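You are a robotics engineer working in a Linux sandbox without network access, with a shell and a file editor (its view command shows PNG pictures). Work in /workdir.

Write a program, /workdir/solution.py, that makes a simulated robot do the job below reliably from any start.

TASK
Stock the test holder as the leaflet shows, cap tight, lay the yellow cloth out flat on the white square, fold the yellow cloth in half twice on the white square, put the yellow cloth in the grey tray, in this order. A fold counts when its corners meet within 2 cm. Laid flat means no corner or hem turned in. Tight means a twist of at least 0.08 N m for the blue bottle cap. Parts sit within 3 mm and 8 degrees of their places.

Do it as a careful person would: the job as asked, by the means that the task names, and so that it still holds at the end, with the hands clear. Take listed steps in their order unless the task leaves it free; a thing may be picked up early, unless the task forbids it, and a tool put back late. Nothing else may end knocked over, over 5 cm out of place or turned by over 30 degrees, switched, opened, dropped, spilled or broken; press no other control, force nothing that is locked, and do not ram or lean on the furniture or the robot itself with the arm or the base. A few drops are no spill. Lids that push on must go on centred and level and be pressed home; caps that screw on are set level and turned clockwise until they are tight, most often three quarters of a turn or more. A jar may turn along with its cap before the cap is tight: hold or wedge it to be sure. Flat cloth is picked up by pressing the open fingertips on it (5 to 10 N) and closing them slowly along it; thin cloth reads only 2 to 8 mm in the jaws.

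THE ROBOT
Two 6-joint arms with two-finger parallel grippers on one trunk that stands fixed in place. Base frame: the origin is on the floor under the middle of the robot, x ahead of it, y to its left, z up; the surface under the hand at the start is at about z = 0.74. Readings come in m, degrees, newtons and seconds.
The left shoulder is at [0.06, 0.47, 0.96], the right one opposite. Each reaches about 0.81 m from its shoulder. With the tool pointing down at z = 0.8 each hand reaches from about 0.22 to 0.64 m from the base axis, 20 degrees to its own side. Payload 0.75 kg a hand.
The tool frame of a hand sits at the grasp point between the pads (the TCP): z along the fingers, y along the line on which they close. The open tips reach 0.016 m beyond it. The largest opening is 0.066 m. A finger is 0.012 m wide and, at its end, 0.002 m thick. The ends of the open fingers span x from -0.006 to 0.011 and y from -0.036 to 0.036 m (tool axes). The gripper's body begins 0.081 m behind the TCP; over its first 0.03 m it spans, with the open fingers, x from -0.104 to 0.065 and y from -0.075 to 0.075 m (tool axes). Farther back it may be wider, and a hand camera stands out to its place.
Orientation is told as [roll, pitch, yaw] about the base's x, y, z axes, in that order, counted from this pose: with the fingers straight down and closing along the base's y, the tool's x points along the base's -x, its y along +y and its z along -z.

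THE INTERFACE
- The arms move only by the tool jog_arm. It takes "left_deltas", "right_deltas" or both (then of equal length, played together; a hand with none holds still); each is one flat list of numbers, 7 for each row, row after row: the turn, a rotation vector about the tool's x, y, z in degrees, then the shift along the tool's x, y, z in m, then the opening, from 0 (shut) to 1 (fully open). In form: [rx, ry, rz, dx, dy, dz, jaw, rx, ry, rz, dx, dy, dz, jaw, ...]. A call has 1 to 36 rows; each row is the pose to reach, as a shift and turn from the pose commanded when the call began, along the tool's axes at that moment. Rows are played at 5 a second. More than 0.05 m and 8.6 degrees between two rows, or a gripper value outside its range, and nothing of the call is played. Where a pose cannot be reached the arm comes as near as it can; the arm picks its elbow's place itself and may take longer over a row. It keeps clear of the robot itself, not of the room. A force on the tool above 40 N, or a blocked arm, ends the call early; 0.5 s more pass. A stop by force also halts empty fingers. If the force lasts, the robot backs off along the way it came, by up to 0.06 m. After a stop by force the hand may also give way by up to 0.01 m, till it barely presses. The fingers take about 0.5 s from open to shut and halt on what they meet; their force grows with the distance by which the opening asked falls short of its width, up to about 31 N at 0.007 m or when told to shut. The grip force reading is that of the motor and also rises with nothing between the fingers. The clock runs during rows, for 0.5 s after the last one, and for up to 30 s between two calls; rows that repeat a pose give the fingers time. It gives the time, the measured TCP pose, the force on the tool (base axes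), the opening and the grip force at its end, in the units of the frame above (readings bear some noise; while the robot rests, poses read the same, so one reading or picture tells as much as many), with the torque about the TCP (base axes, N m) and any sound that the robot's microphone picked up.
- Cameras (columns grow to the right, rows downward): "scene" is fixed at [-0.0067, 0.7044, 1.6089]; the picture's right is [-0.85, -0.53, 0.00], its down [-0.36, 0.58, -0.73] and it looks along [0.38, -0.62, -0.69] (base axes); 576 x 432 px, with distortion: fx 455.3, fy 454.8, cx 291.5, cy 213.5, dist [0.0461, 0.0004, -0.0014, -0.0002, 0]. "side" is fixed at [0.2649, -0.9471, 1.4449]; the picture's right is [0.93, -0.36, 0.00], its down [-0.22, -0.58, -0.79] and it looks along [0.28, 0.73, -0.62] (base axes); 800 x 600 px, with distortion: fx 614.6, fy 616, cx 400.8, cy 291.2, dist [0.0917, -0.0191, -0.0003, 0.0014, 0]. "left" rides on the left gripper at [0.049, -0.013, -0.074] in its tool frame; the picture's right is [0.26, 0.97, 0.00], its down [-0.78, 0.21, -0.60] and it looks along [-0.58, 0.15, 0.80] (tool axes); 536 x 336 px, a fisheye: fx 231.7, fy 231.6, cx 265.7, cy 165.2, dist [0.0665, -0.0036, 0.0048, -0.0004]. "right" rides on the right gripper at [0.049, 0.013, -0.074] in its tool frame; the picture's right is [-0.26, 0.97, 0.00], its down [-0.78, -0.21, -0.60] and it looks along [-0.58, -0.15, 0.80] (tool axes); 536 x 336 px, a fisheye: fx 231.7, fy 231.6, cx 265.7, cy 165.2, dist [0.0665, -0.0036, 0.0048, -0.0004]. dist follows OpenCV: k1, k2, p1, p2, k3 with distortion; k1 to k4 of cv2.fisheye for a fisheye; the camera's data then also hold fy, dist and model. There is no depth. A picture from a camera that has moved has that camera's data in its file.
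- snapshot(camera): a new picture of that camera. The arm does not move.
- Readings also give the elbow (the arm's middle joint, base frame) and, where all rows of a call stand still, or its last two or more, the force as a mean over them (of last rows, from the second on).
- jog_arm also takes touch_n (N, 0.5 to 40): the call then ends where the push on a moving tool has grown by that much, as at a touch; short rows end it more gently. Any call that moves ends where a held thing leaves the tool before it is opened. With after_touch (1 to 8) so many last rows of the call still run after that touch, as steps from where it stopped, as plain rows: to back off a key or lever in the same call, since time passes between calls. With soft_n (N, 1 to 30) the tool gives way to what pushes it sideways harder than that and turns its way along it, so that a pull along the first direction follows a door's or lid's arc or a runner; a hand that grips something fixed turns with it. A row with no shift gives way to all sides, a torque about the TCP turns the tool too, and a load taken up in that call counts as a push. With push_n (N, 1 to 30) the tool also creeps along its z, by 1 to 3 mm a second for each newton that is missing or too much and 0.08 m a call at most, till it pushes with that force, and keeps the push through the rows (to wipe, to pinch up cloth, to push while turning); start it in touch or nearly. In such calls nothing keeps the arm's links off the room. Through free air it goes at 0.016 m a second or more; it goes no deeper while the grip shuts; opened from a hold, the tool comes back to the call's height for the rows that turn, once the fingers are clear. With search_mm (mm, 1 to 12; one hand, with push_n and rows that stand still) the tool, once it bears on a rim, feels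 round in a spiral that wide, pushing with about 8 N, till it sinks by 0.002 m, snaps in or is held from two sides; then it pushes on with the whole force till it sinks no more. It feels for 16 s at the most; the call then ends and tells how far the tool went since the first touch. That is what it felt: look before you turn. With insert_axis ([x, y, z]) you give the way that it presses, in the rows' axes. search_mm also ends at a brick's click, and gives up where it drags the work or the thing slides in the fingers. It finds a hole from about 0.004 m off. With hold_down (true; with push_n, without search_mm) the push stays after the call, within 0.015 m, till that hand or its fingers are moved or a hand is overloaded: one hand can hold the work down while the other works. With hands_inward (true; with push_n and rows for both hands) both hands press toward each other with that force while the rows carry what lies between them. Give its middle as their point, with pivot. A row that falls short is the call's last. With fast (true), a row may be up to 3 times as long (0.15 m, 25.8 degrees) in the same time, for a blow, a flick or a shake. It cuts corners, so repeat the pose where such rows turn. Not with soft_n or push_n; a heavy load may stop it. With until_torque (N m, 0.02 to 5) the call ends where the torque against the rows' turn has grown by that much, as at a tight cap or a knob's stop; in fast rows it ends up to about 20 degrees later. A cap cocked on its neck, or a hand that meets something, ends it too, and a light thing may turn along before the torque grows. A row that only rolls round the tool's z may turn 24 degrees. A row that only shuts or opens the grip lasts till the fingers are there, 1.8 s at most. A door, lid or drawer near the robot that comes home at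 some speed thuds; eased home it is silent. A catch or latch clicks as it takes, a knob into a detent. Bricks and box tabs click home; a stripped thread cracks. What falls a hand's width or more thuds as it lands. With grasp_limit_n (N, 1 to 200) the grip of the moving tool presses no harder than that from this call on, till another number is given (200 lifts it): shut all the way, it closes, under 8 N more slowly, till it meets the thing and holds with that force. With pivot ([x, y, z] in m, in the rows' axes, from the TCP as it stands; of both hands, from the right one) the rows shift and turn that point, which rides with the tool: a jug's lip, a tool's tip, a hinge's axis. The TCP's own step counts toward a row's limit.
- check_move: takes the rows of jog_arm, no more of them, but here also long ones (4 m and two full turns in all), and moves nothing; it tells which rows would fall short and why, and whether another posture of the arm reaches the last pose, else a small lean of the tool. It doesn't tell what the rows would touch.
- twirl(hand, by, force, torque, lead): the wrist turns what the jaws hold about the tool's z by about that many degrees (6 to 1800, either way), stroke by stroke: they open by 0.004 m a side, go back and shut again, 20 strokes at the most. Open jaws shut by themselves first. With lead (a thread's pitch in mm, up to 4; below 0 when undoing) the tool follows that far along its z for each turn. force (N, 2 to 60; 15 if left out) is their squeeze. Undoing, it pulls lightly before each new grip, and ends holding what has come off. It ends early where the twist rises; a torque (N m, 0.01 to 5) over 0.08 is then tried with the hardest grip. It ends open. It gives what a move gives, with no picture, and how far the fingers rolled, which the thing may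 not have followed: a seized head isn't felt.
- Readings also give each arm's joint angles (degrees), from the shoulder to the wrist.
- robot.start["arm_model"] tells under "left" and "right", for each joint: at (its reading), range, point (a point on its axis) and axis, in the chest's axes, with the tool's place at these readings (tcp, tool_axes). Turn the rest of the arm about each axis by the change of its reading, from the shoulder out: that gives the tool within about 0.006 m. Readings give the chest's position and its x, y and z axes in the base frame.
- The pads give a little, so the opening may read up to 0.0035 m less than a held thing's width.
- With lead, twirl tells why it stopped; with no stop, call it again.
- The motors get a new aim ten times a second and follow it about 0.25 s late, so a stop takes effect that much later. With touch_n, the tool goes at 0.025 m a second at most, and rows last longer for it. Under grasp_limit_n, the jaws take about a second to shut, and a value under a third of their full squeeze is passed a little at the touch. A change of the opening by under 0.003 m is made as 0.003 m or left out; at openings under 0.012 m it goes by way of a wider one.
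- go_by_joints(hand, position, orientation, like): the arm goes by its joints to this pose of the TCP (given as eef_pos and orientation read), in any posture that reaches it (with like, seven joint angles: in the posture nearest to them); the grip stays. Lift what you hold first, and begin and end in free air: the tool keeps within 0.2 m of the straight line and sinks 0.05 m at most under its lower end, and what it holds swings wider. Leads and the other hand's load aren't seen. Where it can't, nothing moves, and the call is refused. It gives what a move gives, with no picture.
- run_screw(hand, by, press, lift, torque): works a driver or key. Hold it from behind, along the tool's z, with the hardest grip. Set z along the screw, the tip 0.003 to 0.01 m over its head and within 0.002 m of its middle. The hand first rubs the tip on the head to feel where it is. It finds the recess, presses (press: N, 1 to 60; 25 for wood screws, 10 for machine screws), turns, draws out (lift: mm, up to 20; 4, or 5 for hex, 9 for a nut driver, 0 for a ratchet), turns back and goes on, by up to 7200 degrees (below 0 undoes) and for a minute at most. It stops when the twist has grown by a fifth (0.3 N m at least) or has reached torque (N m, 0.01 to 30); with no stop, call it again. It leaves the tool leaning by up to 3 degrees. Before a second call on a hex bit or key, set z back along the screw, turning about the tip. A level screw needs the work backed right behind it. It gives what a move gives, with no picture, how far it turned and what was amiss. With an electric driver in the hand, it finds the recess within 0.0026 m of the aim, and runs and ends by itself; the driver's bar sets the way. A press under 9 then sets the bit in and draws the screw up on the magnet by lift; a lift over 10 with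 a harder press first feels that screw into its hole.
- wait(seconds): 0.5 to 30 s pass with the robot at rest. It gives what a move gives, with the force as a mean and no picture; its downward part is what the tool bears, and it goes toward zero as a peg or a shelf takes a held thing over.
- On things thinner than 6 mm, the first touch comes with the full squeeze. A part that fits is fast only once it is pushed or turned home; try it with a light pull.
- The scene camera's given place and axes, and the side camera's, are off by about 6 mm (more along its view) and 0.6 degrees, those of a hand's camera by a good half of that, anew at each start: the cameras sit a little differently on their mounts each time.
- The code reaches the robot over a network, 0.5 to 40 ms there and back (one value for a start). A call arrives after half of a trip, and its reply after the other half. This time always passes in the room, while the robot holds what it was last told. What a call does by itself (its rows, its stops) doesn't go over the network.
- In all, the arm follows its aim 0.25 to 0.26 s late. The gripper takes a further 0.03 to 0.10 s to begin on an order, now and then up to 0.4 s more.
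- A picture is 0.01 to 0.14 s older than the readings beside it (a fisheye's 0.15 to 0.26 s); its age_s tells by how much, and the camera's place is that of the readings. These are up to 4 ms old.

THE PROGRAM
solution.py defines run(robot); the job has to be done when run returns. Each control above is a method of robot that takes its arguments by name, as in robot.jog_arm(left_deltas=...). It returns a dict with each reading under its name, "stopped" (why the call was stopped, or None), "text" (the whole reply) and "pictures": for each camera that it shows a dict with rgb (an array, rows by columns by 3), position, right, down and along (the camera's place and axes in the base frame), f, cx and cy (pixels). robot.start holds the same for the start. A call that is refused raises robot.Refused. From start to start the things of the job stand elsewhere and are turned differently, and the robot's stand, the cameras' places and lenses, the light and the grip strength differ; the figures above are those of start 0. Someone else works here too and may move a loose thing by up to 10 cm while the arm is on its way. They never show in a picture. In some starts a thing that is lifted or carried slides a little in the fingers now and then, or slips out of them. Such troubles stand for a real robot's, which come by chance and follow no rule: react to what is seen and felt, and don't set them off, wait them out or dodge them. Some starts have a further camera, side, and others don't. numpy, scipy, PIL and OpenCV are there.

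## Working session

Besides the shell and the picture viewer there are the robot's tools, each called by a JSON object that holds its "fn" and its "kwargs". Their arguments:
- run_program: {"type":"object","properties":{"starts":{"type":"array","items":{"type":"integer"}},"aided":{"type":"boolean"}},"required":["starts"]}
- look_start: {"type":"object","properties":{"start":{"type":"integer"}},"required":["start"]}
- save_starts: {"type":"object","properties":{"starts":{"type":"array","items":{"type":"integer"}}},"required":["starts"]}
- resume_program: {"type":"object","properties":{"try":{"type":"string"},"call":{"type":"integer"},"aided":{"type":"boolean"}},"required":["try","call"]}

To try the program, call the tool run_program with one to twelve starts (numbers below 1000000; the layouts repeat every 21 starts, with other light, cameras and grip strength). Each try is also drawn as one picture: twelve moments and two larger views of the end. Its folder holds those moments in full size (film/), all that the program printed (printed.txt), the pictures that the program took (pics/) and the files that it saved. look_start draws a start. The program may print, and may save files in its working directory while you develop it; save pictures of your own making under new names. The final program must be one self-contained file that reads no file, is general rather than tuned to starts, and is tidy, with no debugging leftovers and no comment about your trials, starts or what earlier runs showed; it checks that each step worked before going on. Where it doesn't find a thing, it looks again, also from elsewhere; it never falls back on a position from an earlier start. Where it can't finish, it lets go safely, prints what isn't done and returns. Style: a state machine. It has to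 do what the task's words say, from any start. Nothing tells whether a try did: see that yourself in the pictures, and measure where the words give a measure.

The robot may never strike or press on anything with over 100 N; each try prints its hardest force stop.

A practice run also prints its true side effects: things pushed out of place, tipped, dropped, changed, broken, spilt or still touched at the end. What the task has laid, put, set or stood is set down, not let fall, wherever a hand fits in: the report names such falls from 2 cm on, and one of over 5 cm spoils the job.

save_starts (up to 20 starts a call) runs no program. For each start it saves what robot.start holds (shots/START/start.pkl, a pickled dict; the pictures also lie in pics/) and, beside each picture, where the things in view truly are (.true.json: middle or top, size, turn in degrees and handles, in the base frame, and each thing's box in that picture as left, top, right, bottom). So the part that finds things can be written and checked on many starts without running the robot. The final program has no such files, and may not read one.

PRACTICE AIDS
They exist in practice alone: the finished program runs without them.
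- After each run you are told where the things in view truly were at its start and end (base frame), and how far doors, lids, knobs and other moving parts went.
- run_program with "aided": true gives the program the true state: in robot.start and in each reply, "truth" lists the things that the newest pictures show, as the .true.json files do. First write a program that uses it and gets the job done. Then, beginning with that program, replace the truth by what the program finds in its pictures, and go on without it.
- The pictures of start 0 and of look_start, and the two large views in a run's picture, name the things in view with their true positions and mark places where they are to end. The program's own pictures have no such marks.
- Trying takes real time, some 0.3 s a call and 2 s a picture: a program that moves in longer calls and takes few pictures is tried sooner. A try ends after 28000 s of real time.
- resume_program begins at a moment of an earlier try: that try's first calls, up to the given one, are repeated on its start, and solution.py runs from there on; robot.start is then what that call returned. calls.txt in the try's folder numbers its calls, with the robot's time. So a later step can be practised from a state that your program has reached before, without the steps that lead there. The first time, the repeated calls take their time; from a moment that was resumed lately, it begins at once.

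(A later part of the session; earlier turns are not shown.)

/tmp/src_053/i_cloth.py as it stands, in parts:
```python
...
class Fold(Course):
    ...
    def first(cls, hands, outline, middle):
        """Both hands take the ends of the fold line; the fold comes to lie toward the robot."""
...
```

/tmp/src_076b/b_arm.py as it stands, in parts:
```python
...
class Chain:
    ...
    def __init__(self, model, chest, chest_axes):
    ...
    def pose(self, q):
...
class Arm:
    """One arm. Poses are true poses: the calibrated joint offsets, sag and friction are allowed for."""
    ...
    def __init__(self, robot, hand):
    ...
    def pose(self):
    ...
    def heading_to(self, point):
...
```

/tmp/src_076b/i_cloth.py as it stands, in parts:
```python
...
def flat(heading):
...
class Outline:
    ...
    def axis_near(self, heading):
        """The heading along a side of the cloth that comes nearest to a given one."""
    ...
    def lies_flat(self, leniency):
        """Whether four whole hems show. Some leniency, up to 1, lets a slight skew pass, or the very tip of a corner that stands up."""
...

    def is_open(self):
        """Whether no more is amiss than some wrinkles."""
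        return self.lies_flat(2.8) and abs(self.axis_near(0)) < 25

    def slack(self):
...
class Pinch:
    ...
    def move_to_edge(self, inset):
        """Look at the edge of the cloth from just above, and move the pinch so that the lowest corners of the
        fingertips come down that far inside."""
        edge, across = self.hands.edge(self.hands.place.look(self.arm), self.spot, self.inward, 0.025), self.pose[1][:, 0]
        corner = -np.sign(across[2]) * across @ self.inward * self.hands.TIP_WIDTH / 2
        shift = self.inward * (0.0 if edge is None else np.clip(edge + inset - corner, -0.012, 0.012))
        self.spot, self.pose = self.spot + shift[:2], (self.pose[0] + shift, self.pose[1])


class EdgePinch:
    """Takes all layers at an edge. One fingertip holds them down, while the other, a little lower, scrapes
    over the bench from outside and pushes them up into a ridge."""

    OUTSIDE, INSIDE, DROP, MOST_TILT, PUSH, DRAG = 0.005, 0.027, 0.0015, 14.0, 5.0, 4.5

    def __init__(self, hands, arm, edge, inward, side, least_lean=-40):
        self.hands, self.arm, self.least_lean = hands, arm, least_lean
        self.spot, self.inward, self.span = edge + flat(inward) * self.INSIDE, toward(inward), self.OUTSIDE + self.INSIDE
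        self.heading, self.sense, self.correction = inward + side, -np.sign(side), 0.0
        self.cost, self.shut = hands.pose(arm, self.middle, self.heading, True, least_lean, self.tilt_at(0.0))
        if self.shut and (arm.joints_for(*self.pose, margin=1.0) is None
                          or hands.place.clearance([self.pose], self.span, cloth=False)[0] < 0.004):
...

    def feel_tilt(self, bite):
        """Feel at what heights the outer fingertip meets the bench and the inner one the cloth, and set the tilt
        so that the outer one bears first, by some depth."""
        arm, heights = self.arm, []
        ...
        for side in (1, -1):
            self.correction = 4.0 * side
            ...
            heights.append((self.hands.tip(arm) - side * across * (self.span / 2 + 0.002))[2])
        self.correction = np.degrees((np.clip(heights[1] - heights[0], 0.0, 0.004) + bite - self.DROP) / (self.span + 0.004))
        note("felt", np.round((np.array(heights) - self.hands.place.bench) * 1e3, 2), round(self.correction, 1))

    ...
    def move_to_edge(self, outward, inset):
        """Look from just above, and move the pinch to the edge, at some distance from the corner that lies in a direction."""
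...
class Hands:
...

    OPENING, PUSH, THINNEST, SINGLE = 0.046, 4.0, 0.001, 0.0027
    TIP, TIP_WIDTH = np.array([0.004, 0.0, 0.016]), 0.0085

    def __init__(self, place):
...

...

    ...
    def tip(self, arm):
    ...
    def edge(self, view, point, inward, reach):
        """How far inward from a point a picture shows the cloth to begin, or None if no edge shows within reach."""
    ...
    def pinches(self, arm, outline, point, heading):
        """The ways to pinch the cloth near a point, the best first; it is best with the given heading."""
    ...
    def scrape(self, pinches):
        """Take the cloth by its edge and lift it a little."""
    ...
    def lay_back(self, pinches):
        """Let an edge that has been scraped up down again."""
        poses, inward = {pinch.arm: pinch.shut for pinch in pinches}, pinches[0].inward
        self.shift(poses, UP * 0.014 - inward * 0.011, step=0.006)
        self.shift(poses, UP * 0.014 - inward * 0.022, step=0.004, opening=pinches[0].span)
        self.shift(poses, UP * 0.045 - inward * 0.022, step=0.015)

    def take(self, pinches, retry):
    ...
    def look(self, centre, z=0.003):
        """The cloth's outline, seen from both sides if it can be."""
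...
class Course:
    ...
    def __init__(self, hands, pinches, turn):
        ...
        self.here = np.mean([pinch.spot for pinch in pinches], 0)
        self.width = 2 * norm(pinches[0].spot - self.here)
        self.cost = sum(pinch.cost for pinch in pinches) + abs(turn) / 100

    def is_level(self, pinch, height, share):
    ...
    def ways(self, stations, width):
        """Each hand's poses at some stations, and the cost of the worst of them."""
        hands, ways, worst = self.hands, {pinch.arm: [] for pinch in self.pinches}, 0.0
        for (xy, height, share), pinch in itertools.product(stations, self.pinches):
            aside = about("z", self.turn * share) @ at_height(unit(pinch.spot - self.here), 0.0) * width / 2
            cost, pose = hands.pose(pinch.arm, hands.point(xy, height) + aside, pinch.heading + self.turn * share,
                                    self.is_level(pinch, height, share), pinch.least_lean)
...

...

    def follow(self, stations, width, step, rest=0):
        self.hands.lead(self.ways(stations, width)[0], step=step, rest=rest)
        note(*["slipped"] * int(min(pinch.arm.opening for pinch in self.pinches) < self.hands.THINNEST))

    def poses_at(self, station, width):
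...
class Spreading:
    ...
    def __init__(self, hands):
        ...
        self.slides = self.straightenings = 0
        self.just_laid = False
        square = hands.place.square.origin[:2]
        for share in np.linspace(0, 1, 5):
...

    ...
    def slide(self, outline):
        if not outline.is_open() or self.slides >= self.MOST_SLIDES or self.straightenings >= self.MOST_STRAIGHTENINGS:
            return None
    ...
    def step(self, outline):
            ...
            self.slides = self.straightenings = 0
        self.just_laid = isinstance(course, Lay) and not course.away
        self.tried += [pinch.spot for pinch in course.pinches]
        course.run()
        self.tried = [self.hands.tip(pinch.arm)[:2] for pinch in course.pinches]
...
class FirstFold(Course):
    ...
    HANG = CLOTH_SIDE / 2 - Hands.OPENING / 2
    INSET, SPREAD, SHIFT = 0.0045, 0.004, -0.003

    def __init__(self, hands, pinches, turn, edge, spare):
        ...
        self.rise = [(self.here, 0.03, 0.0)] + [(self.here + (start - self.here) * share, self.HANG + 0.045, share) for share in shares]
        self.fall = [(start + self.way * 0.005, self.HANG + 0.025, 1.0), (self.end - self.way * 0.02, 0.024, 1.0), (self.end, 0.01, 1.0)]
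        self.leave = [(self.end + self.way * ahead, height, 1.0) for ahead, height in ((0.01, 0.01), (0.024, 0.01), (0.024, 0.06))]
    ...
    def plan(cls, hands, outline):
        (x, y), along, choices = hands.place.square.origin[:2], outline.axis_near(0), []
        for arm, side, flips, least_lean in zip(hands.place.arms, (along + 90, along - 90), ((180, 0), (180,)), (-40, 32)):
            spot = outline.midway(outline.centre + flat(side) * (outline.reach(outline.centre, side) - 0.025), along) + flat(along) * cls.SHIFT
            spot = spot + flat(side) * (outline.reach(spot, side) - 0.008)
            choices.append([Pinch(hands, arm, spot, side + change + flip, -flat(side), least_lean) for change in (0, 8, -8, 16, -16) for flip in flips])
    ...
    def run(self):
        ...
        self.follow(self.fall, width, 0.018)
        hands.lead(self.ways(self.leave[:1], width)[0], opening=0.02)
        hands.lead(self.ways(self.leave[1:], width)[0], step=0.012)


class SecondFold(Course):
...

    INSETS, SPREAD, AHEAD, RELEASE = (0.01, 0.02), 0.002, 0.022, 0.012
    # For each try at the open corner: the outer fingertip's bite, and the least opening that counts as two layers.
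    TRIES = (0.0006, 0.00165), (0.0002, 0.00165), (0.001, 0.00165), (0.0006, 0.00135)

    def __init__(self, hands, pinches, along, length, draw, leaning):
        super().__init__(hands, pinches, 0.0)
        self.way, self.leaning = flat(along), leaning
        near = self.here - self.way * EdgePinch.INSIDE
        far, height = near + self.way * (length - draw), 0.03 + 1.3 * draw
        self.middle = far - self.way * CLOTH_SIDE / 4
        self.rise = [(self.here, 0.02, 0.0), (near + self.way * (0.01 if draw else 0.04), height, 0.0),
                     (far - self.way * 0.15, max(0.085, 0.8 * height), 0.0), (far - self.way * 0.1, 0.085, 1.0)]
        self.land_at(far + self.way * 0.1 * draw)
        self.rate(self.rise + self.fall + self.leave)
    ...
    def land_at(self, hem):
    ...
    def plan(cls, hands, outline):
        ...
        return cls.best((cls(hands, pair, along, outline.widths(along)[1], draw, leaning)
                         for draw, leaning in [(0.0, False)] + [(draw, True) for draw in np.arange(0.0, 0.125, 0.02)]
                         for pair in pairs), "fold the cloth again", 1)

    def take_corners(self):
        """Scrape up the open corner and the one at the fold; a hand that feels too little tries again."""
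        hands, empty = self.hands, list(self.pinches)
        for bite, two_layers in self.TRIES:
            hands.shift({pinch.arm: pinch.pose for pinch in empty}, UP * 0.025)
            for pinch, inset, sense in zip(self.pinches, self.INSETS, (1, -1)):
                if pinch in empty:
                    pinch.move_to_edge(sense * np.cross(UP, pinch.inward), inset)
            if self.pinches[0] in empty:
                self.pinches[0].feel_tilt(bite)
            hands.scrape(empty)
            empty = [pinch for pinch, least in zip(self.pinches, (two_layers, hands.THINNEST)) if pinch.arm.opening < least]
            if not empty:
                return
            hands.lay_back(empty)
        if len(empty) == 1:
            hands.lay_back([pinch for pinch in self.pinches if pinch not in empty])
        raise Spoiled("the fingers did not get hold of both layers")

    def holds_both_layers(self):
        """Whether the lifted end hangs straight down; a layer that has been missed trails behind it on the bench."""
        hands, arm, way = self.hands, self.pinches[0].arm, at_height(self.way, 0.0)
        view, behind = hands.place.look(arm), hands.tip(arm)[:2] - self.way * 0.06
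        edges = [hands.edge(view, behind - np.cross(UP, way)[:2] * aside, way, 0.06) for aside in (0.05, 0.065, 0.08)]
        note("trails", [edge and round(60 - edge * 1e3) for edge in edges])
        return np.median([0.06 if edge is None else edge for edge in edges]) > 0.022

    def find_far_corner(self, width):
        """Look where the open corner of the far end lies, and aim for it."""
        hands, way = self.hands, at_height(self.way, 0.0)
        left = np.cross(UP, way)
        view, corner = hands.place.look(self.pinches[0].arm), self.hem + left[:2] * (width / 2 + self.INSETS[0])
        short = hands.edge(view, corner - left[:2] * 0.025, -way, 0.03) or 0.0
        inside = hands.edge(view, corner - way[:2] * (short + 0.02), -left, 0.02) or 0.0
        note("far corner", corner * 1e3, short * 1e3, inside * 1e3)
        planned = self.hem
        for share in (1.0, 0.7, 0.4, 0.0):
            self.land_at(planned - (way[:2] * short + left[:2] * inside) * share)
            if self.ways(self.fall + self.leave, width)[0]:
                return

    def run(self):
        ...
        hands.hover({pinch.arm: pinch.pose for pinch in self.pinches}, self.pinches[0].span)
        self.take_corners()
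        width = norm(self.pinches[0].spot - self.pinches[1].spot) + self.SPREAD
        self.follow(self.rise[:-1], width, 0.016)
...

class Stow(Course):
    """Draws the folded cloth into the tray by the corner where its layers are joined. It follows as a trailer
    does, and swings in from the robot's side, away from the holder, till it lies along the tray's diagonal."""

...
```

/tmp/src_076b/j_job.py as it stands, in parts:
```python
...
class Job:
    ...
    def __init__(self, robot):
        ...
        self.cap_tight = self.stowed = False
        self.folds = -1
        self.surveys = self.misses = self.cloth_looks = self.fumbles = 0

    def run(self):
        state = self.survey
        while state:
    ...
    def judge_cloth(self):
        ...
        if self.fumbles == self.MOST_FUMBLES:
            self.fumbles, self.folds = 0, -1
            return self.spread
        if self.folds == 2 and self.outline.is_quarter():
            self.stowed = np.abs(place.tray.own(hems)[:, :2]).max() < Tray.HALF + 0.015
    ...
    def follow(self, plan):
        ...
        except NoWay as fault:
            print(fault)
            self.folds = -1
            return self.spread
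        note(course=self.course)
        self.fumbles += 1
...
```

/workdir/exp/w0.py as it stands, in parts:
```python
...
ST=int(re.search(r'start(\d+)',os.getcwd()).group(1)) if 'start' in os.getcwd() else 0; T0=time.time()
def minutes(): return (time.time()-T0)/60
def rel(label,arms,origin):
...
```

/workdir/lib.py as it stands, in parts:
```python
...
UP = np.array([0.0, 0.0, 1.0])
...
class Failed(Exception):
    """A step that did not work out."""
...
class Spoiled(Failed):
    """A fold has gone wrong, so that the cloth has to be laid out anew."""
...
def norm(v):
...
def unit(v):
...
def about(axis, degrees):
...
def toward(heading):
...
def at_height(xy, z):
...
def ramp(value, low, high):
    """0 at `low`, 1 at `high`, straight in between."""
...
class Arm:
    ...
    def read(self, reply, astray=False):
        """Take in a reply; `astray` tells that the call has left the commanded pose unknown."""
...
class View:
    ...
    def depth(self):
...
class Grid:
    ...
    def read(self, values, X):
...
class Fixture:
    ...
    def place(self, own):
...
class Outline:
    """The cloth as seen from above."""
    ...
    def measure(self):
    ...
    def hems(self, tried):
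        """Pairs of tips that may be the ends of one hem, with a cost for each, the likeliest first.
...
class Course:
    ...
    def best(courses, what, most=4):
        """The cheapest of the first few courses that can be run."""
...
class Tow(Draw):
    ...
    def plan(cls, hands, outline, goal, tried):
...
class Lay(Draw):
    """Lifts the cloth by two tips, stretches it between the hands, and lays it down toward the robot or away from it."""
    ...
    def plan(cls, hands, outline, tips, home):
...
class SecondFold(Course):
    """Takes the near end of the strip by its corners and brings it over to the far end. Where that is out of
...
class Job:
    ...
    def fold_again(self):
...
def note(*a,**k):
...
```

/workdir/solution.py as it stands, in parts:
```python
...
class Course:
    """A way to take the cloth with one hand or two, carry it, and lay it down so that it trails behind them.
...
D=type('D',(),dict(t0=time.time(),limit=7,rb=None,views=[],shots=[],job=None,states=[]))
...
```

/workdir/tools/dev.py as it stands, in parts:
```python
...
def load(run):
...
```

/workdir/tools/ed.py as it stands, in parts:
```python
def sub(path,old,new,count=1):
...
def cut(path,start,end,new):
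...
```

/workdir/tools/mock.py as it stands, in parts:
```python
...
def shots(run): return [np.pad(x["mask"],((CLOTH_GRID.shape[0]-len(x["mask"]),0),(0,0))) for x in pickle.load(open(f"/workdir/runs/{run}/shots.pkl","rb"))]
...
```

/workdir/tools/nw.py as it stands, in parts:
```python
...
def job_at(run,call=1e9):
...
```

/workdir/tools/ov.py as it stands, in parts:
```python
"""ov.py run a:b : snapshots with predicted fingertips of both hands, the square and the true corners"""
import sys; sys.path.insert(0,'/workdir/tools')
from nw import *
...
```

```bash
cd /workdir; cat runs/07[26]*/out.txt | grep -h "took\|scraped" | grep -o "', 0\.0[0-9]*)\|', 0\.0)" | sort | uniq -c | head -12 | tr '\n' ' '; cat > /tmp/e1.py <<'E'
import sys; sys.path.insert(0,'/workdir/tools')
from ed import *
F='i_cloth.py'
# pinches
sub(F,"OUTSIDE, INSIDE, DROP, MOST_TILT, PUSH, DRAG = 0.005, 0.027, 0.0015, 14.0, 5.0, 4.5","OUTSIDE, INSIDE, DROP, BITE, MOST_TILT, PUSH, DRAG = 0.005, 0.034, 0.0015, 0.0006, 14.0, 5.0, 4.5")
sub(F,"def feel_tilt(self, bite):","def feel_tilt(self):")
sub(F,"so that the outer one bears first, by some depth.","so that the outer one bears first.")
sub(F,"0.0, 0.004) + bite - self.DROP)","0.0, 0.004) + self.BITE - self.DROP)")
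sub(F,"""        corner = -np.sign(across[2]) * across @ self.inward * self.hands.TIP_WIDTH / 2
        shift = self.inward * (0.0 if edge is None else np.clip(edge + inset - corner, -0.012, 0.012))
""","""        corner = -np.sign(across[2]) * across @ self.inward * self.hands.TIP_WIDTH / 2
        askew = abs(self.pose[1][:, 1] @ self.inward) * self.hands.OPENING / 2
        shift = self.inward * (0.0 if edge is None else np.clip(edge + inset + askew - corner, -0.012, 0.012))
""")
sub(F,"OPENING, PUSH, THINNEST, SINGLE = 0.046, 4.0, 0.001, 0.0027","OPENING, PUSH, THINNEST, SINGLE = 0.046, 4.0, 0.0008, 0.0027")
sub(F,"""        self.shift(poses, UP * 0.014 - inward * 0.011, step=0.006)
        self.shift(poses, UP * 0.014 - inward * 0.022, step=0.004, opening=pinches[0].span)
        self.shift(poses, UP * 0.045 - inward * 0.022, step=0.015)
""","""        span, back = pinches[0].span, pinches[0].INSIDE - 0.022
        self.shift(poses, UP * 0.014 - inward * back, step=0.006)
        self.shift(poses, UP * 0.014 - inward * (back + span / 3), step=0.004, opening=span)
        self.shift(poses, UP * 0.04 - inward * (back + span / 3), step=0.015)
""")
# course
sub(F,"""        self.width = 2 * norm(pinches[0].spot - self.here)
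""","""        self.width = 2 * norm(pinches[0].spot - self.here)
        self.sides = [at_height(unit(pinch.spot - self.here), 0.0) for pinch in pinches]
""")
sub(F,"""        for (xy, height, share), pinch in itertools.product(stations, self.pinches):
            aside = about("z", self.turn * share) @ at_height(unit(pinch.spot - self.here), 0.0) * width / 2
""","""        for (xy, height, share), (pinch, side) in itertools.product(stations, zip(self.pinches, self.sides)):
            aside = about("z", self.turn * share) @ side * width / 2
""")
sub(F,"""        self.hands.lead(self.ways(stations, width)[0], step=step, rest=rest)
        note(*["slipped"] * int(min(pinch.arm.opening for pinch in self.pinches) < self.hands.THINNEST))
""","""        ways = self.ways(stations, width)[0] or self.ways(stations, self.width)[0]
        if not ways:
            raise Failed("the hands cannot carry the cloth that way")
        self.hands.lead(ways, step=step, **options)
""")
sub(F,"def follow(self, stations, width, step, rest=0):","def follow(self, stations, width, step, **options):")
# first fold
sub(F,"INSET, SPREAD, SHIFT = 0.0045, 0.004, -0.003","INSET, SPREAD, SHIFTS = 0.0045, 0.004, (-0.009, -0.003)")
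sub(F,"""        self.fall = [(start + self.way * 0.005, self.HANG + 0.025, 1.0), (self.end""","""        self.fall = [(start + self.way * 0.005, self.HANG + max(0.6 * spare - 0.011, 0.004), 1.0), (self.end""")
sub(F,"""        for arm, side, flips, least_lean in zip(hands.place.arms, (along + 90, along - 90), ((180, 0), (180,)), (-40, 32)):
""","""        for arm, side, shift, flips, least_lean in zip(hands.place.arms, (along + 90, along - 90), cls.SHIFTS, ((180, 0), (180,)), (-40, 32)):
""")
sub(F,"flat(along) * cls.SHIFT\n","flat(along) * shift\n")
sub(F,"""        hands.lead(self.ways(self.leave[:1], width)[0], opening=0.02)
        hands.lead(self.ways(self.leave[1:], width)[0], step=0.012)
""","""        self.follow(self.leave[:1], width, DEFSTEP, opening=0.02)
        self.follow(self.leave[1:], width, 0.012)
""")
# second fold
cut(F,"    # For each try at the open corner","\n    def __init__(self, hands, pinches, along, length","")
sub(F,"""        self.way, self.leaning = flat(along), leaning
""","""        self.way, self.leaning, self.sides = flat(along), leaning, [toward(along + 90), toward(along - 90)]
""")
sub(F,"""        far, height = near + self.way * (length - draw), 0.03 + 1.3 * draw
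""","""        far, height = near + self.way * (length - draw), max(0.03 + 1.3 * draw, 0.045)
""")
sub(F,"""        self.rise = [(self.here, 0.02, 0.0), (near + self.way * (0.01 if draw else 0.04), height, 0.0),
                     (far - self.way * 0.15, max(0.085, 0.8 * height), 0.0), (far - self.way * 0.1, 0.085, 1.0)]
""","""        self.rise = [(near + self.way * (0.01 if draw else 0.055), height, 0.0),
                     (far - self.way * (0.15 if draw else 0.175), max(0.085, 0.8 * height), 0.0), (far - self.way * 0.1, 0.085, 1.0)]
""")
cut(F,"    def take_corners(self):","    def find_far_corner",'''    def take_corners(self):
        """Scrape up the open corner and the one at the fold; a hand that has missed a layer tries again.
        Gives the distance between the hands."""
        hands, again = self.hands, self.pinches
        hands.shift({pinch.arm: pinch.pose for pinch in self.pinches}, UP * 0.025)
        for pinch, inset, sense in zip(self.pinches, self.INSETS, (1, -1)):
            pinch.move_to_edge(sense * np.cross(UP, pinch.inward), inset)
        width = norm(self.pinches[0].spot - self.pinches[1].spot) + self.SPREAD
        self.pinches[0].feel_tilt()
        for _ in range(self.TRIES):
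            hands.scrape(again)
            again = [pinch for pinch in self.pinches if pinch.arm.opening < hands.THINNEST] or self.missed_layer()
            if not again:
                return width
            hands.lay_back(again)
        if len(again) == 1:
            hands.lay_back([pinch for pinch in self.pinches if pinch not in again])
        raise Spoiled("the fingers did not get hold of both layers")

    def missed_layer(self):
        """Peel the open corner back and look under it. If a layer still lies there, gives the pinch, moved to its hem."""
        hands, (left, right), way = self.hands, self.pinches, at_height(self.way, 0.0)
        lead = (left.spot - right.spot) @ self.way
        hands.lead({left.arm: [(left.shut[0] + way * 0.03 + UP * 0.04, left.shut[1])],
                    right.arm: [(right.shut[0] + way * (0.012 + lead) + UP * 0.03, right.shut[1])]}, step=0.012)
        view, inside = hands.place.look(left.arm), left.spot - self.sides[0][:2] * 0.014
        hem = hands.edge(view, inside, way, left.INSIDE + 0.012)
        note("under the corner", hem and round(hem * 1e3))
        if hem is None or hem > 0.004:
            return []
        left.shift(way * (hem + left.INSIDE - 0.003))
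        hands.shift({pinch.arm: pinch.shut for pinch in self.pinches}, UP * 0.016, step=0.012)
        return [left]

    def corner_trails(self):
        """Whether a corner has slipped from the fingers and lies on the bench behind the lifted end."""
        hands, arm = self.hands, self.pinches[1].arm
        view, behind = hands.place.look(arm), hands.tip(arm)[:2] - self.way * 0.03
        edges = [hands.edge(view, behind + self.sides[0][:2] * aside, at_height(self.way, 0.0), 0.06) for aside in (0.012, 0.03, 0.048, 0.066)]
        note("trails", [edge and round(30 - edge * 1e3) for edge in edges])
        return any(edge is not None and edge < 0.022 for edge in edges)

''')
sub(F,"INSETS, SPREAD, AHEAD, RELEASE = (0.01, 0.02), 0.002, 0.022, 0.012","INSETS, SPREAD, AHEAD, RELEASE, TRIES = (0.01, 0.02), 0.002, 0.022, 0.012, 3")
sub(F,"""        hands, way = self.hands, at_height(self.way, 0.0)
        left = np.cross(UP, way)
        view, corner""","""        hands, way, left = self.hands, at_height(self.way, 0.0), self.sides[0]
        view, corner""")
sub(F,"""        planned = self.hem
        for share in (1.0, 0.7, 0.4, 0.0):
            self.land_at(planned - (way[:2] * short + left[:2] * inside) * share)
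""","""        found, nearer = self.hem - way[:2] * short - left[:2] * inside, -flat(self.pinches[1].arm.heading_to(self.hem))
        for shortfall in np.arange(0.0, 0.02, 0.002):
            self.land_at(found + nearer * shortfall)
""")
cut(F,"        self.take_corners()\n","\n\nclass Stow",'''        width = self.take_corners()
        self.follow(self.rise[:-1], width, 0.016)
        if min(pinch.arm.opening for pinch in self.pinches) < hands.THINNEST or self.corner_trails():
            self.follow([self.rise[0], (self.here, 0.02, 0.0)], width, 0.016)
            hands.lay_back(self.pinches)
            raise Spoiled("a corner was left behind")
        self.follow(self.rise[-1:], width, 0.016)
        self.find_far_corner(width)
        self.follow(self.fall, width, 0.012)
        held = min(pinch.arm.opening for pinch in self.pinches) > hands.THINNEST
        self.follow(self.leave[:1], width, 0.004, opening=0.028)
        self.follow(self.leave[1:], width, 0.015)
        if not held:
            raise Spoiled("a corner slipped from the fingers")
''')
sub(F,"np.arange(0.0, 0.125, 0.02)","np.arange(0.0, 0.145, 0.02)")
# spreading
sub(F,'''    def is_open(self):
        """Whether no more is amiss than some wrinkles."""
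        return self.lies_flat(2.8) and abs(self.axis_near(0)) < 25
''','''    def is_open(self, pleated):
        """Whether no more is amiss than some wrinkles, or the pleat that a long pull on a corner leaves."""
        return (self.lies_flat(2.8) or pleated and self.share > 0.85) and abs(self.axis_near(0)) < 25
''')
sub(F,"if not outline.is_open() or","if not outline.is_open(self.just_slid) or")
sub(F,"        self.just_laid = False\n","        self.just_laid = self.just_slid = False\n")
sub(F,"""        self.just_laid = isinstance(course, Lay) and not course.away
""","""        self.just_laid = isinstance(course, Lay) and not course.away
        self.just_slid = isinstance(course, Slide) and len(course.pinches) == 1 and outline.is_open(False)
""")
sub('j_job.py',"""        self.folds = -1
        return self.spread

    def spread(self):
""","""        return self.start_over

    def start_over(self):
        \"\"\"A cloth that has been folded is best opened by its free corners, which lie on the left.\"\"\"
        if isinstance(self.course, (FirstFold, SecondFold)):
            self.spreading.tried = list(self.outline.corners[2:])
        self.folds, self.fumbles, self.course = -1, 0, None
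        return self.spread

    def spread(self):
""")
sub('j_job.py',"""            self.fumbles, self.folds = 0, -1
            return self.spread
""","""            return self.start_over
""")
sub('j_job.py',"""            print(fault)
            self.folds = -1
            return self.spread
""","""            print(fault)
            return self.start_over
""")
E
python3 /tmp/e1.py; grep -n "^def move" -A3 src/b_arm.py; grep -n "self.ways(" src/i_cloth.py | cut -c1-150
```

```text
     15 ', 0.0)       1 ', 0.0003)       1 ', 0.001)       1 ', 0.0011)       2 ', 0.0012)       2 ', 0.0013)       7 ', 0.0014)      19 ', 0.0015)      11 ', 0.0016)      16 ', 0.0017)      25 ', 0.0018)      59 ', 0.0019) 299:def move(ways, step=Arm.STEP, rest=0, force=np.zeros(3), **options):
300-    """Lead one hand, or both side by side, along straight lines through true poses, maybe pushing with a force."""
301-    counts = np.max([arm.rows_needed(poses, step) for arm, poses in ways.items()], axis=0)
302-    commands = {}
473:        ways, cost = self.ways([(self.here, 0.001, 0.0)] + stations, width or self.width) if self.cost < np.inf else (None, 0)
477:        ways = self.ways(stations, width)[0] or self.ways(stations, self.width)[0]
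483:        return {arm: way[0] for arm, way in self.ways([station], width)[0].items()}
556:            if self.ways(self.fall, max(self.width, 0.2))[0]:
574:        if not self.works(self.ways(self.fall, width)[0], {arm: arm.pose for arm in hands.place.arms}):
599:        self.hands.lead(self.ways([(self.middle, 0.1, 0.0)], 0.0)[0], step=0.012, opening=Arm.MAX_OPENING)
680:        hands.lead(self.ways([(self.end, 0.02, 1.0), (self.end, 0.06, 1.0)], self.taut)[0], step=0.025)
896:            if self.ways(self.fall + self.leave, width)[0]:
969:        hands.lead(self.ways(self.leave[:1], 0.0)[0], opening=self.OPENING, rest=3)
970:        hands.lead(self.ways(self.leave[1:], 0.0)[0], step=0.015)
```

```bash
cd /workdir; grep -n "DEFSTEP" src/*.py; grep -n "STEP" src/b_arm.py | head -4; python3 - <<'E'
import sys; sys.path.insert(0,'/workdir/tools')
from ed import *
F='i_cloth.py'
sub(F,"DEFSTEP","Arm.STEP")
sub(F,"self.hands.lead(self.ways([(self.middle, 0.1, 0.0)], 0.0)[0], step=0.012, opening=Arm.MAX_OPENING)","self.follow([(self.middle, 0.1, 0.0)], 0.0, 0.012, opening=Arm.MAX_OPENING)")
sub(F,"hands.lead(self.ways([(self.end, 0.02, 1.0), (self.end, 0.06, 1.0)], self.taut)[0], step=0.025)","self.follow([(self.end, 0.02, 1.0), (self.end, 0.06, 1.0)], self.taut, 0.025)")
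sub(F,"""        hands.lead(self.ways(self.leave[:1], 0.0)[0], opening=self.OPENING, rest=3)
        hands.lead(self.ways(self.leave[1:], 0.0)[0], step=0.015)""","""        self.follow(self.leave[:1], 0.0, Arm.STEP, opening=self.OPENING, rest=3)
        self.follow(self.leave[1:], 0.0, 0.015)""")
E
python3 tools/build.py; sed -n '/^class SecondFold/,/^class Stow/p' src/i_cloth.py; cat tools/nw.py exp/x3.py exp/w0.py exp/w2.py exp/b1.py
```

```text
src/i_cloth.py:798:        self.follow(self.leave[:1], width, DEFSTEP, opening=0.02)
103:    STEP, STEP_DEGREES = 0.04, 7.5
216:        return [int(np.ceil(max(norm(p1 - p0) / step, np.degrees(norm(turn_of(R1 @ R0.T))) / self.STEP_DEGREES, 1e-6)))
221:        counts = self.rows_needed(poses, self.STEP, start) if counts is None else counts
299:def move(ways, step=Arm.STEP, rest=0, force=np.zeros(3), **options):
class SecondFold(Course):
    """Takes the near end of the strip by its corners and brings it over to the far end. Where that is out of
    reach, the near end is first lifted straight up, which draws the far end nearer."""

    INSETS, SPREAD, AHEAD, RELEASE, TRIES = (0.01, 0.02), 0.002, 0.022, 0.012, 3

    def __init__(self, hands, pinches, along, length, draw, leaning):
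        super().__init__(hands, pinches, 0.0)
        self.way, self.leaning, self.sides = flat(along), leaning, [toward(along + 90), toward(along - 90)]
        near = self.here - self.way * EdgePinch.INSIDE
        far, height = near + self.way * (length - draw), max(0.03 + 1.3 * draw, 0.045)
        self.middle = far - self.way * CLOTH_SIDE / 4
        self.rise = [(near + self.way * (0.01 if draw else 0.055), height, 0.0),
                     (far - self.way * (0.15 if draw else 0.175), max(0.085, 0.8 * height), 0.0), (far - self.way * 0.1, 0.085, 1.0)]
        self.land_at(far + self.way * 0.1 * draw)
        self.rate(self.rise + self.fall + self.leave)
        self.land_at(far)

    def is_level(self, pinch, height, share):
        return not (share and self.leaning and pinch is self.pinches[1])

    def land_at(self, hem):
        self.hem, end = hem, hem - self.way * self.AHEAD
        self.fall = [(end - self.way * 0.018, 0.036, 1.0), (end, self.RELEASE, 1.0)]
        self.leave = [(end + self.way * 0.012, self.RELEASE, 1.0), (end + self.way * 0.012, 0.06, 1.0)]

    @classmethod
    def plan(cls, hands, outline):
        along, choices = outline.axis_near(0), []
        for arm, side, inset, ways in zip(hands.place.arms, (along + 90, along - 90), cls.INSETS, (((90, -40), (-90, 16)), ((90, 32), (90, 37), (90, 42)))):
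            spot = outline.centre + flat(along + 180) * (outline.reach(outline.centre, along + 180) - 0.025)
            spot = spot + flat(side) * (outline.reach(spot, side) - inset)
            edge = spot + flat(along + 180) * outline.reach(spot, along + 180)
            choices.append([])
            for change, way in itertools.product((0, -7, 7), ways):
                choices[-1].append(EdgePinch(hands, arm, edge, along + change, *way))
                choices[-1][-1].cost += abs(change) / 7
        pairs = hands.pairs(itertools.product(*choices), 0.0)[:6]
        return cls.best((cls(hands, pair, along, outline.widths(along)[1], draw, leaning)
                         for draw, leaning in [(0.0, False)] + [(draw, True) for draw in np.arange(0.0, 0.145, 0.02)]
                         for pair in pairs), "fold the cloth again", 1)

    def take_corners(self):
        """Scrape up the open corner and the one at the fold; a hand that has missed a layer tries again.
        Gives the distance between the hands."""
        hands, again = self.hands, self.pinches
        hands.shift({pinch.arm: pinch.pose for pinch in self.pinches}, UP * 0.025)
        for pinch, inset, sense in zip(self.pinches, self.INSETS, (1, -1)):
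            pinch.move_to_edge(sense * np.cross(UP, pinch.inward), inset)
        width = norm(self.pinches[0].spot - self.pinches[1].spot) + self.SPREAD
        self.pinches[0].feel_tilt()
        for _ in range(self.TRIES):
            hands.scrape(again)
            again = [pinch for pinch in self.pinches if pinch.arm.opening < hands.THINNEST] or self.missed_layer()
            if not again:
                return width
            hands.lay_back(again)
        if len(again) == 1:
            hands.lay_back([pinch for pinch in self.pinches if pinch not in again])
        raise Spoiled("the fingers did not get hold of both layers")

    def missed_layer(self):
        """Peel the open corner back and look under it. If a layer still lies there, gives the pinch, moved to its hem."""
        hands, (left, right), way = self.hands, self.pinches, at_height(self.way, 0.0)
        lead = (left.spot - right.spot) @ self.way
        hands.lead({left.arm: [(left.shut[0] + way * 0.03 + UP * 0.04, left.shut[1])],
                    right.arm: [(right.shut[0] + way * (0.012 + lead) + UP * 0.03, right.shut[1])]}, step=0.012)
        view, inside = hands.place.look(left.arm), left.spot - self.sides[0][:2] * 0.014
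        hem = hands.edge(view, inside, way, left.INSIDE + 0.012)
        note("under the corner", hem and round(hem * 1e3))
        if hem is None or hem > 0.004:
            return []
        left.shift(way * (hem + left.INSIDE - 0.003))
        hands.shift({pinch.arm: pinch.shut for pinch in self.pinches}, UP * 0.016, step=0.012)
        return [left]

    def corner_trails(self):
        """Whether a corner has slipped from the fingers and lies on the bench behind the lifted end."""
        hands, arm = self.hands, self.pinches[1].arm
        view, behind = hands.place.look(arm), hands.tip(arm)[:2] - self.way * 0.03
        edges = [hands.edge(view, behind + self.sides[0][:2] * aside, at_height(self.way, 0.0), 0.06) for aside in (0.012, 0.03, 0.048, 0.066)]
        note("trails", [edge and round(30 - edge * 1e3) for edge in edges])
        return any(edge is not None and edge < 0.022 for edge in edges)

    def find_far_corner(self, width):
        """Look where the open corner of the far end lies, and aim for it."""
        hands, way, left = self.hands, at_height(self.way, 0.0), self.sides[0]
        view, corner = hands.place.look(self.pinches[0].arm), self.hem + left[:2] * (width / 2 + self.INSETS[0])
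        short = hands.edge(view, corner - left[:2] * 0.025, -way, 0.03) or 0.0
        inside = hands.edge(view, corner - way[:2] * (short + 0.02), -left, 0.02) or 0.0
        note("far corner", corner * 1e3, short * 1e3, inside * 1e3)
        found, nearer = self.hem - way[:2] * short - left[:2] * inside, -flat(self.pinches[1].arm.heading_to(self.hem))
        for shortfall in np.arange(0.0, 0.02, 0.002):
            self.land_at(found + nearer * shortfall)
            if self.ways(self.fall + self.leave, width)[0]:
                return

    def run(self):
        hands = self.hands
        hands.hover({pinch.arm: pinch.pose for pinch in self.pinches}, self.pinches[0].span)
        width = self.take_corners()
        self.follow(self.rise[:-1], width, 0.016)
        if min(pinch.arm.opening for pinch in self.pinches) < hands.THINNEST or self.corner_trails():
            self.follow([self.rise[0], (self.here, 0.02, 0.0)], width, 0.016)
            hands.lay_back(self.pinches)
            raise Spoiled("a corner was left behind")
        self.follow(self.rise[-1:], width, 0.016)
        self.find_far_corner(width)
        self.follow(self.fall, width, 0.012)
        held = min(pinch.arm.opening for pinch in self.pinches) > hands.THINNEST
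        self.follow(self.leave[:1], width, 0.004, opening=0.028)
        self.follow(self.leave[1:], width, 0.015)
        if not held:
            raise Spoiled("a corner slipped from the fingers")


class Stow(Course):
"""workplaces and views from runs of the new harness"""
import sys; sys.path.insert(0,'/workdir/tools')
from dev import *
import lib
src=open('/workdir/exp/dbg.py').read(); exec(src[src.index('def restore'):src.index('def note')])
def job_at(run,call=1e9):
    start,S=pickle.load(open(f'/workdir/runs/{run}/states.pkl','rb')); c=[x for x in S if x[0]<=call][-1]
    J=Job(types.SimpleNamespace(start=start)); restore(J,c[3]); return J
def all_views(run,J=None):
    J=J or job_at(run); s,log=load(run); W=J.place; A={a.hand:a for a in W.arms}
    return J,views_of(log,A,{a.hand:W.cameras[a] for a in W.arms}),log
def truth_of(v,name): return [t for t in v.truth or [] if t['name']==name]
def outline_of(job):
    f=f'/tmp/outline_{ST}_{D.base}.pkl'
    O=Outline.__new__(Outline); O.mask=pickle.load(open(f,'rb')); O.whole=True; O.measure(); return O
def EXP(job):
    job.outline=O=outline_of(job); job.place.heap[:]=0; job.folds=1
    SecondFold.TRIES=((0.0007,0.01),)+SecondFold.TRIES[1:]
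    job.fold_again(); print('folds',job.folds,minutes()); rel('end',job.place.arms,np.zeros(2))
after(Hands,'scrape',lambda s,p:None)
_s=Hands.scrape
def _s2(self,p): _s(self,p); rel('scraped',[p[0].arm],p[0].spot)
Hands.scrape=_s2
D.limit=7

# ---- watching the cloth
ST=int(re.search(r'start(\d+)',os.getcwd()).group(1)) if 'start' in os.getcwd() else 0; T0=time.time()
def minutes(): return (time.time()-T0)/60
def rel(label,arms,origin):
    rb=D.rb; t=rb.tag; rb.tag='snap '+label
    for a in arms: rb.snapshot(camera=a.hand)
    rb.tag=t; c=thing('yellow cloth')
    if not c: print('    ',label,'no truth'); return
    C=np.array(c['own_corners']); f=lambda X:str(mm([*(X[:2]-origin),X[2]-.74])).replace(' ','')
    print('    @',label,len(rb.log)+D.base,*[f'{a.opening*1e3:.1f}' for a in arms],'top',mm(c['top_z']-.74),*[f(x) for x in C],'max',mm(max(norm(x-y) for x in C for y in C)))
def after(cls,name,label,before=None):
    old=getattr(cls,name)
    def new(self,*a,**k):
        if before: before(self,*a)
        r=old(self,*a,**k); l=label(self,*a)
        if l: rel(l,[p.arm for p in self.pinches],np.mean([D.job.hands.tip(p.arm)[:2] for p in self.pinches],0))
        return r
    setattr(cls,name,new)
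D.limit=12
Stow.ALL_LAYERS=0.001
def _follow(self,st,width,step,rest=0):
    arms=[p.arm for p in self.pinches]; O=np.zeros(2)
    if st is self.rise:
        Course.follow(self,st[:1],width,step); rel('low',arms,self.here); Course.follow(self,st[1:],width,step,rest); rel('hang',arms,st[-1][0])
    else: Course.follow(self,st,width,step,rest); rel('down' if st is self.fall else 'back',arms,st[-1][0])
FirstFold.follow=SecondFold.follow=_follow
def tagged(cls,name):
    old=getattr(cls,name)
    def new(self,*a):
        t=D.rb.tag; D.rb.tag='snap edge'; r=old(self,*a); D.rb.tag=t; return r
    setattr(cls,name,new)
tagged(Pinch,'move_to_edge'); tagged(EdgePinch,'move_to_edge')
def _sf(self,st,w,step):
    for part in (st[:1],st[1:8],st[8:11],st[11:13],st[13:]): Course.follow(self,part,w,step); rel('carry',[self.pinches[0].arm],part[-1][0])
Stow.follow=_sf
def _stop(self): print('SPREAD'); return None
_stop.__name__='spread'; Job.spread=_stop
def _check(self): print('STOWED',minutes()); return None
_check.__name__='check_holder'; Job.check_holder=_check
def _choose(self): return self.inspect_cloth
_choose.__name__='choose_part'; Job.choose_part=_choose; Job.stocked=property(lambda s:bool(s.place.goals))

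# ---- batch
D.limit=63
```

```bash
cd /workdir; python3 - <<'E'
import sys; sys.path.insert(0,'/workdir/tools')
from ed import *
F='i_cloth.py'
sub(F,"left.shut[0] + way * 0.03 + UP * 0.04,","left.shut[0] + way * 0.045 + UP * 0.035,")
sub(F,"way * (0.012 + lead) + UP * 0.03,","way * (0.025 + lead) + UP * 0.02,")
sub(F,"hem is None or hem > 0.004:","hem is None or hem > 0.008:")
sub(F,"(0.01 if draw else 0.055)","(0.01 if draw else 0.07)")
sub(F,"0.002, 0.022, 0.012, 3\n","0.002, 0.022, 0.012, 2\n")
E
python3 tools/build.py; ls /tmp/outline_38_235.pkl
cat > /tmp/lay.py <<'E'
import sys; sys.path.insert(0,'/workdir/tools')
from nw import *
import lib
for a in sys.argv[1:]:
    run,calls=a.split(':'); run='076_start'+run; S={s['call']:s for s in pickle.load(open(f'/workdir/runs/{run}/shots.pkl','rb'))}
    for c in calls.split(','):
        fresh=c.endswith('f'); two=c.endswith('s'); c=int(c.rstrip('fs')); s=S[c]; J=job_at(run,c); J.place.heap[:]=0; J.place.loose=[]
        O=Outline.__new__(Outline); O.mask=s['mask']; O.whole=True; O.measure(); C=np.array(s['true']['own_corners']); sp=J.spreading; t=time.time()
        if two:
            try: G=SecondFold.plan(J.hands,O); print(run,c,'F2',round(G.cost,1),G.hem.round(3),O.centre.round(3),O.axis_near(0))
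            except NoWay as e: print(run,c,e,O.centre.round(3),O.axis_near(0),O.corners.round(3).tolist())
            continue
        if fresh: sp.tried=list(O.corners[2:])
        sp.home_=sp.home.copy(); best=np.inf,None
        for cost,*tips in O.hems(sp.tried)[:5]:
            if cost>min(best[0]-1,7): break
            with contextlib.suppress(Failed):
                lay=Lay.plan(J.hands,O,tips,sp.home); best=min(best,(cost+.4*lay.cost+1.8*lay.away*ramp(O.share,.4,.7),lay),key=lambda o:o[0])
        L=best[1]
        print(run,c,round(O.share,2),O.centre.round(2),round(best[0],1),L and ([(p.spot*1e3).round().astype(int).tolist() for p in L.pinches],[[k for k in np.argsort(-C[:,2]) if norm(C[k,:2]-p.spot)<.06] for p in L.pinches],round(L.turn),bool(L.away)),round(time.time()-t,1),flush=True)
E
nohup python3 /tmp/lay.py 200:567f,632,733,784,842,897 202:518,628,688,746 207:525f,551,615 211:964 201:345 203:635f 204:500s > /tmp/lay.out 2>&1 &
grep -n "CLOTH 1" runs/076_start204/out.txt | cut -c1-140
cat > exp/x3.py <<'E'
def outline_of(job):
    f=f'/tmp/outline_{ST}_{D.base}.pkl'
    O=Outline.__new__(Outline); O.mask=pickle.load(open(f,'rb')); O.whole=True; O.measure(); return O
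def EXP(job):
    job.outline=O=outline_of(job); job.place.heap[:]=0; job.folds=1
    job.fold_again(); print('folds',job.folds,minutes()); rel('end',job.place.arms,np.zeros(2))
D.limit=9
E
echo False > exp/stop.txt; python3 tools/build.py dev exp/w0.py exp/x3.py && python3 -c "import ast;ast.parse(open('solution.py').read());print('ok')"
```

```text
/tmp/outline_38_235.pkl
124:501 718.5 CLOTH 1 0.5  [429, 198] -2 [264, 261, 261] [119, 121, 125] gaps [8, 6, 8, 7] sq 159 tray 509 
129:522 771.2 CLOTH 1 0.52  [425, 54] 32 [126, 128, 123] [258, 257, 261] gaps [11, 14, 10, 8] sq 383 tray 436 
ok
```

```bash
cd /workdir; python3 - <<'E'
s=open('exp/w0.py').read()
i=s.index('def _follow'); j=s.index('FirstFold.follow=')
s=s[:i]+'''def _follow(self,st,width,step,**k):
    Course.follow(self,st,width,step,**k); rel('at',[self.pinches[0].arm],D.job.hands.tip(self.pinches[0].arm)[:2])
'''+s[j:]
open('exp/w0.py','w').write(s)
E
python3 tools/build.py dev exp/w0.py exp/x3.py && python3 -c "import ast;ast.parse(open('solution.py').read());print('ok')"; grep -c "def _follow(self,st,width,step,\*\*k)" solution.py
```

```text
ok
0Traceback (most recent call last):
  File "<stdin>", line 2, in <module>
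ValueError: substring not found
```

{"fn": "resume_program", "kwargs": {"try": "055_start38", "call": 235, "aided": true}}

```text
start 38: the program ran to its end; ended at 427 s after 30 calls; force stops 0; side effects: none; picture: runs/077_start38/film.png
truly, at the start (base frame, m): cleaner bottle middle [0.572, -0.107, 0.776], turned 79.0 degrees; black loupe middle [0.518, -0.3, 0.755], turned -3.0 degrees; orange brush middle [0.579, -0.196, 0.745], turned -164.0 degrees; green test cell middle [0.571, -0.294, 0.765], turned 42.0 degrees; green test cell middle [0.657, -0.187, 0.765], turned -159.0 degrees; green test cell middle [0.662, -0.395, 0.765], turned -113.0 degrees; blue bottle cap middle [0.62, -0.387, 0.747], turned -159.0 degrees; yellow cloth middle [0.33, -0.18, 0.76], its own corners [[0.309, -0.111, 0.741], [0.261, -0.184, 0.741], [0.305, -0.255, 0.741], [0.412, -0.165, 0.74]], 26% lying open; white square top [0.435, 0.09, 0.74], turned -90.0 degrees; grey tray top [0.341, -0.456, 0.743], turned -91.0 degrees; grey tray middle [0.341, -0.456, 0.751], turned -91.0 degrees; green safe speaker middle [0.347, -0.586, 0.756], turned -90.0 degrees; silver power switch middle [0.305, -0.586, 0.757], turned -90.0 degrees; green safe speaker middle [0.347, -0.622, 0.756], turned -90.0 degrees; silver power switch middle [0.305, -0.622, 0.757], turned -90.0 degrees; white parts board middle [0.325, -0.64, 0.747], turned -90.0 degrees
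truly, at the end (base frame, m): cleaner bottle middle [0.572, -0.107, 0.776], turned 79.0 degrees; black loupe middle [0.518, -0.3, 0.755], turned -3.0 degrees; orange brush middle [0.579, -0.196, 0.745], turned -164.0 degrees; green test cell middle [0.571, -0.294, 0.765], turned 42.0 degrees; green test cell middle [0.657, -0.187, 0.765], turned -159.0 degrees; green test cell middle [0.662, -0.395, 0.765], turned -113.0 degrees; blue bottle cap middle [0.62, -0.387, 0.747], turned -159.0 degrees; yellow cloth middle [0.517, 0.114, 0.745], its own corners [[0.558, 0.177, 0.742], [0.533, 0.171, 0.748], [0.516, 0.167, 0.75], [0.556, 0.175, 0.741]], 21% lying open; white square top [0.435, 0.09, 0.74], turned -90.0 degrees; grey tray top [0.341, -0.456, 0.743], turned -91.0 degrees; blue t-shirt middle [0.505, 0.417, 0.757], its own corners (two of the hem, then the upper outer ends) [[0.349, 0.239, 0.767], [0.602, 0.361, 0.796], [0.644, 0.41, 0.799], [0.304, 0.541, 0.744]], the middle of its top edge [0.587, 0.537, 0.757], 30% lying open
```

```bash
cd /workdir; cat runs/077*/out.txt | cut -c1-200; cat /tmp/lay.out
```

```text
RESUMED /workdir/runs/055_start38/states.pkl inspect_cloth
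   SecondFold 3.5 [('l', [326, 175], 90), ('r', [328, 78], 90)] turn 0 way [1. 0.]
      edge [-1.5 -1.5 -1.5 -1.  -1.5]
      edge [0.5 0.5 0.5 0.5 0.5]
      edge [4.  5.  6.  6.5 7. ]
      edge [-0.5  0.   0.   0.   0. ]
      felt [0.36 1.5 ] 0.3
      shut [ 3.423 -5.552  1.33 ] [-0.914  2.181  6.125]
      scraped [('l', 0.0017), ('r', 0.0025)]
      edge [31.5 33.  34.  35.  36. ]
      under the corner 34
      edge []
      edge []
      edge []
      edge []
      trails [None, None, None, None]
      edge [2.5 2.5 2.5 2.5 2.5]
      edge [0.5 0.5 0.5 0.  0. ]
      far corner [552.224 183.917] 2.50000000000003 0.5000000000000178
folds 1 3.0453612446784972
    @ end 265 28.3 27.6 top 25 [558,177,2] [533,171,8] [516,167,10] [556,175,1] max 44
END 265 427.1
076_start200 567 0.51 [0.43 0.12] 3.7 ([[534, 158], [318, 150]], [[np.int64(1), np.int64(0)], [np.int64(3), np.int64(2)]], 88, False) 1.9
076_start200 632 0.42 [0.3  0.04] 5.1 ([[362, 54], [254, -96]], [[np.int64(1), np.int64(3)], [np.int64(2)]], 36, True) 7.7
076_start200 733 0.36 [0.29 0.03] 6.4 ([[258, 152], [256, -70]], [[np.int64(0)], [np.int64(2)]], 1, False) 6.3
076_start200 784 0.36 [0.29 0.02] 6.2 ([[278, 124], [336, -24]], [[], [np.int64(3), np.int64(1)]], -21, True) 6.2
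076_start200 842 0.4 [0.29 0.04] 6.1 ([[262, 148], [362, 18]], [[np.int64(0)], [np.int64(3), np.int64(1)]], -38, True) 7.9
076_start200 897 0.32 [0.29 0.06] 6.8 ([[324, 92], [272, -54]], [[np.int64(1), np.int64(3)], [np.int64(2)]], 20, True) 4.7
076_start202 518 0.25 [0.29 0.01] 7.0 ([[264, 84], [316, -50]], [[np.int64(0)], [np.int64(1), np.int64(2), np.int64(3)]], -21, True) 4.0
076_start202 628 0.41 [0.32 0.  ] 5.6 ([[282, 126], [396, -2]], [[np.int64(0)], [np.int64(1), np.int64(3)]], -42, True) 2.1
076_start202 688 0.32 [0.3 0. ] 7.3 ([[286, 130], [288, -104]], [[np.int64(0)], [np.int64(2)]], 0, False) 5.9
076_start202 746 0.5 [0.32 0.01] 4.4 ([[278, 150], [402, -4]], [[np.int64(0)], [np.int64(1)]], -39, True) 1.4
076_start207 525 0.5 [0.42 0.1 ] 3.8 ([[524, 136], [302, 120]], [[np.int64(1), np.int64(0)], [np.int64(2), np.int64(3)]], 86, False) 1.5
076_start207 551 0.37 [0.29 0.03] 4.3 ([[276, 134], [282, -88]], [[np.int64(0), np.int64(1)], [np.int64(2)]], -2, False) 1.2
076_start207 615 0.34 [0.3  0.04] 6.0 ([[278, 142], [280, -44]], [[np.int64(0), np.int64(1)], [np.int64(2)]], -1, False) 2.5
076_start211 964 0.44 [0.31 0.07] 6.7 ([[270, 168], [270, -44]], [[], [np.int64(2)]], 0, False) 7.0
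076_start201 345 0.54 [0.3  0.03] 4.5 ([[372, 86], [296, -88]], [[np.int64(2)], [np.int64(1)]], 24, True) 2.0
076_start203 635 0.52 [0.44 0.2 ] 4.4 ([[354, 268], [342, 160]], [[np.int64(1), np.int64(2)], []], 6, False) 2.0
Traceback (most recent call last):
  File "/tmp/lay.py", line 7, in <module>
    fresh=c.endswith('f'); two=c.endswith('s'); c=int(c.rstrip('fs')); s=S[c]; J=job_at(run,c); J.place.heap[:]=0; J.place.loose=[]
                                                                         ~^^^
KeyError: 500
```

```bash
cd /workdir; cat > /tmp/v6.py <<'E'
import pickle,sys,numpy as np,cv2
np.set_printoptions(precision=0,suppress=True,linewidth=200)
run=sys.argv[1]; start,log=pickle.load(open(f'/workdir/runs/{run}/log.pkl','rb')); ims=[]; tip=None
for k,(name,kw,q,tag) in enumerate(log):
    if 'left_eef_pos' in q: tip=np.array(q['left_eef_pos'])*1e3-[0,0,756]
    if name=='snapshot':
        c=[t for t in q.get('truth') or [] if t['name']=='yellow cloth']
        if c: print(k,kw,tip,*((np.array(c[0]['own_corners'])-[0,0,.74])*1e3))
        ims.append(cv2.imdecode(list(q['pictures'].values())[0]['rgb'],1)[...,::-1])
ims=ims[2:]
while len(ims)%3: ims.append(ims[0]*0)
cv2.imwrite('/workdir/view/b.png',np.vstack([np.hstack(ims[k:k+3]) for k in range(0,len(ims),3)]))
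E
python3 /tmp/v6.py 077_start38; python3 /tmp/lay.py 204:501s 211:757s
```

```text
7 {'camera': 'left'} [308. 168.  24.] [566. 177.   5.] [309. 182.   3.] [303. 180.   1.] [559. 175.   3.]
9 {'camera': 'right'} [309. 168.  24.] [566. 177.   5.] [309. 182.   3.] [303. 180.   1.] [559. 175.   3.]
18 {'camera': 'left'} [365. 170.  34.] [560. 177.   5.] [374. 173.  50.] [374. 172.  48.] [559. 175.   4.]
21 {'camera': 'right'} [386. 171.  91.] [557. 177.   5.] [384. 173.  99.] [384. 172.  97.] [556. 175.   3.]
24 {'camera': 'left'} [462. 172.  91.] [556. 177.   5.] [460. 172.  98.] [459. 171.  97.] [556. 175.   4.]
28 {'camera': 'left'} [552. 172.  67.] [558. 177.   2.] [533. 171.   8.] [516. 167.  10.] [556. 175.   1.]
29 {'camera': 'right'} [552. 172.  67.] [558. 177.   2.] [533. 171.   8.] [516. 167.  10.] [556. 175.   1.]
076_start204 501 F2 3.1 [0.42 0.21] [0.43 0.2 ] -1.684677434167149
076_start211 757 F2 3.0 [0.43 0.2 ] [0.44 0.2 ] -5.659472995783823
```

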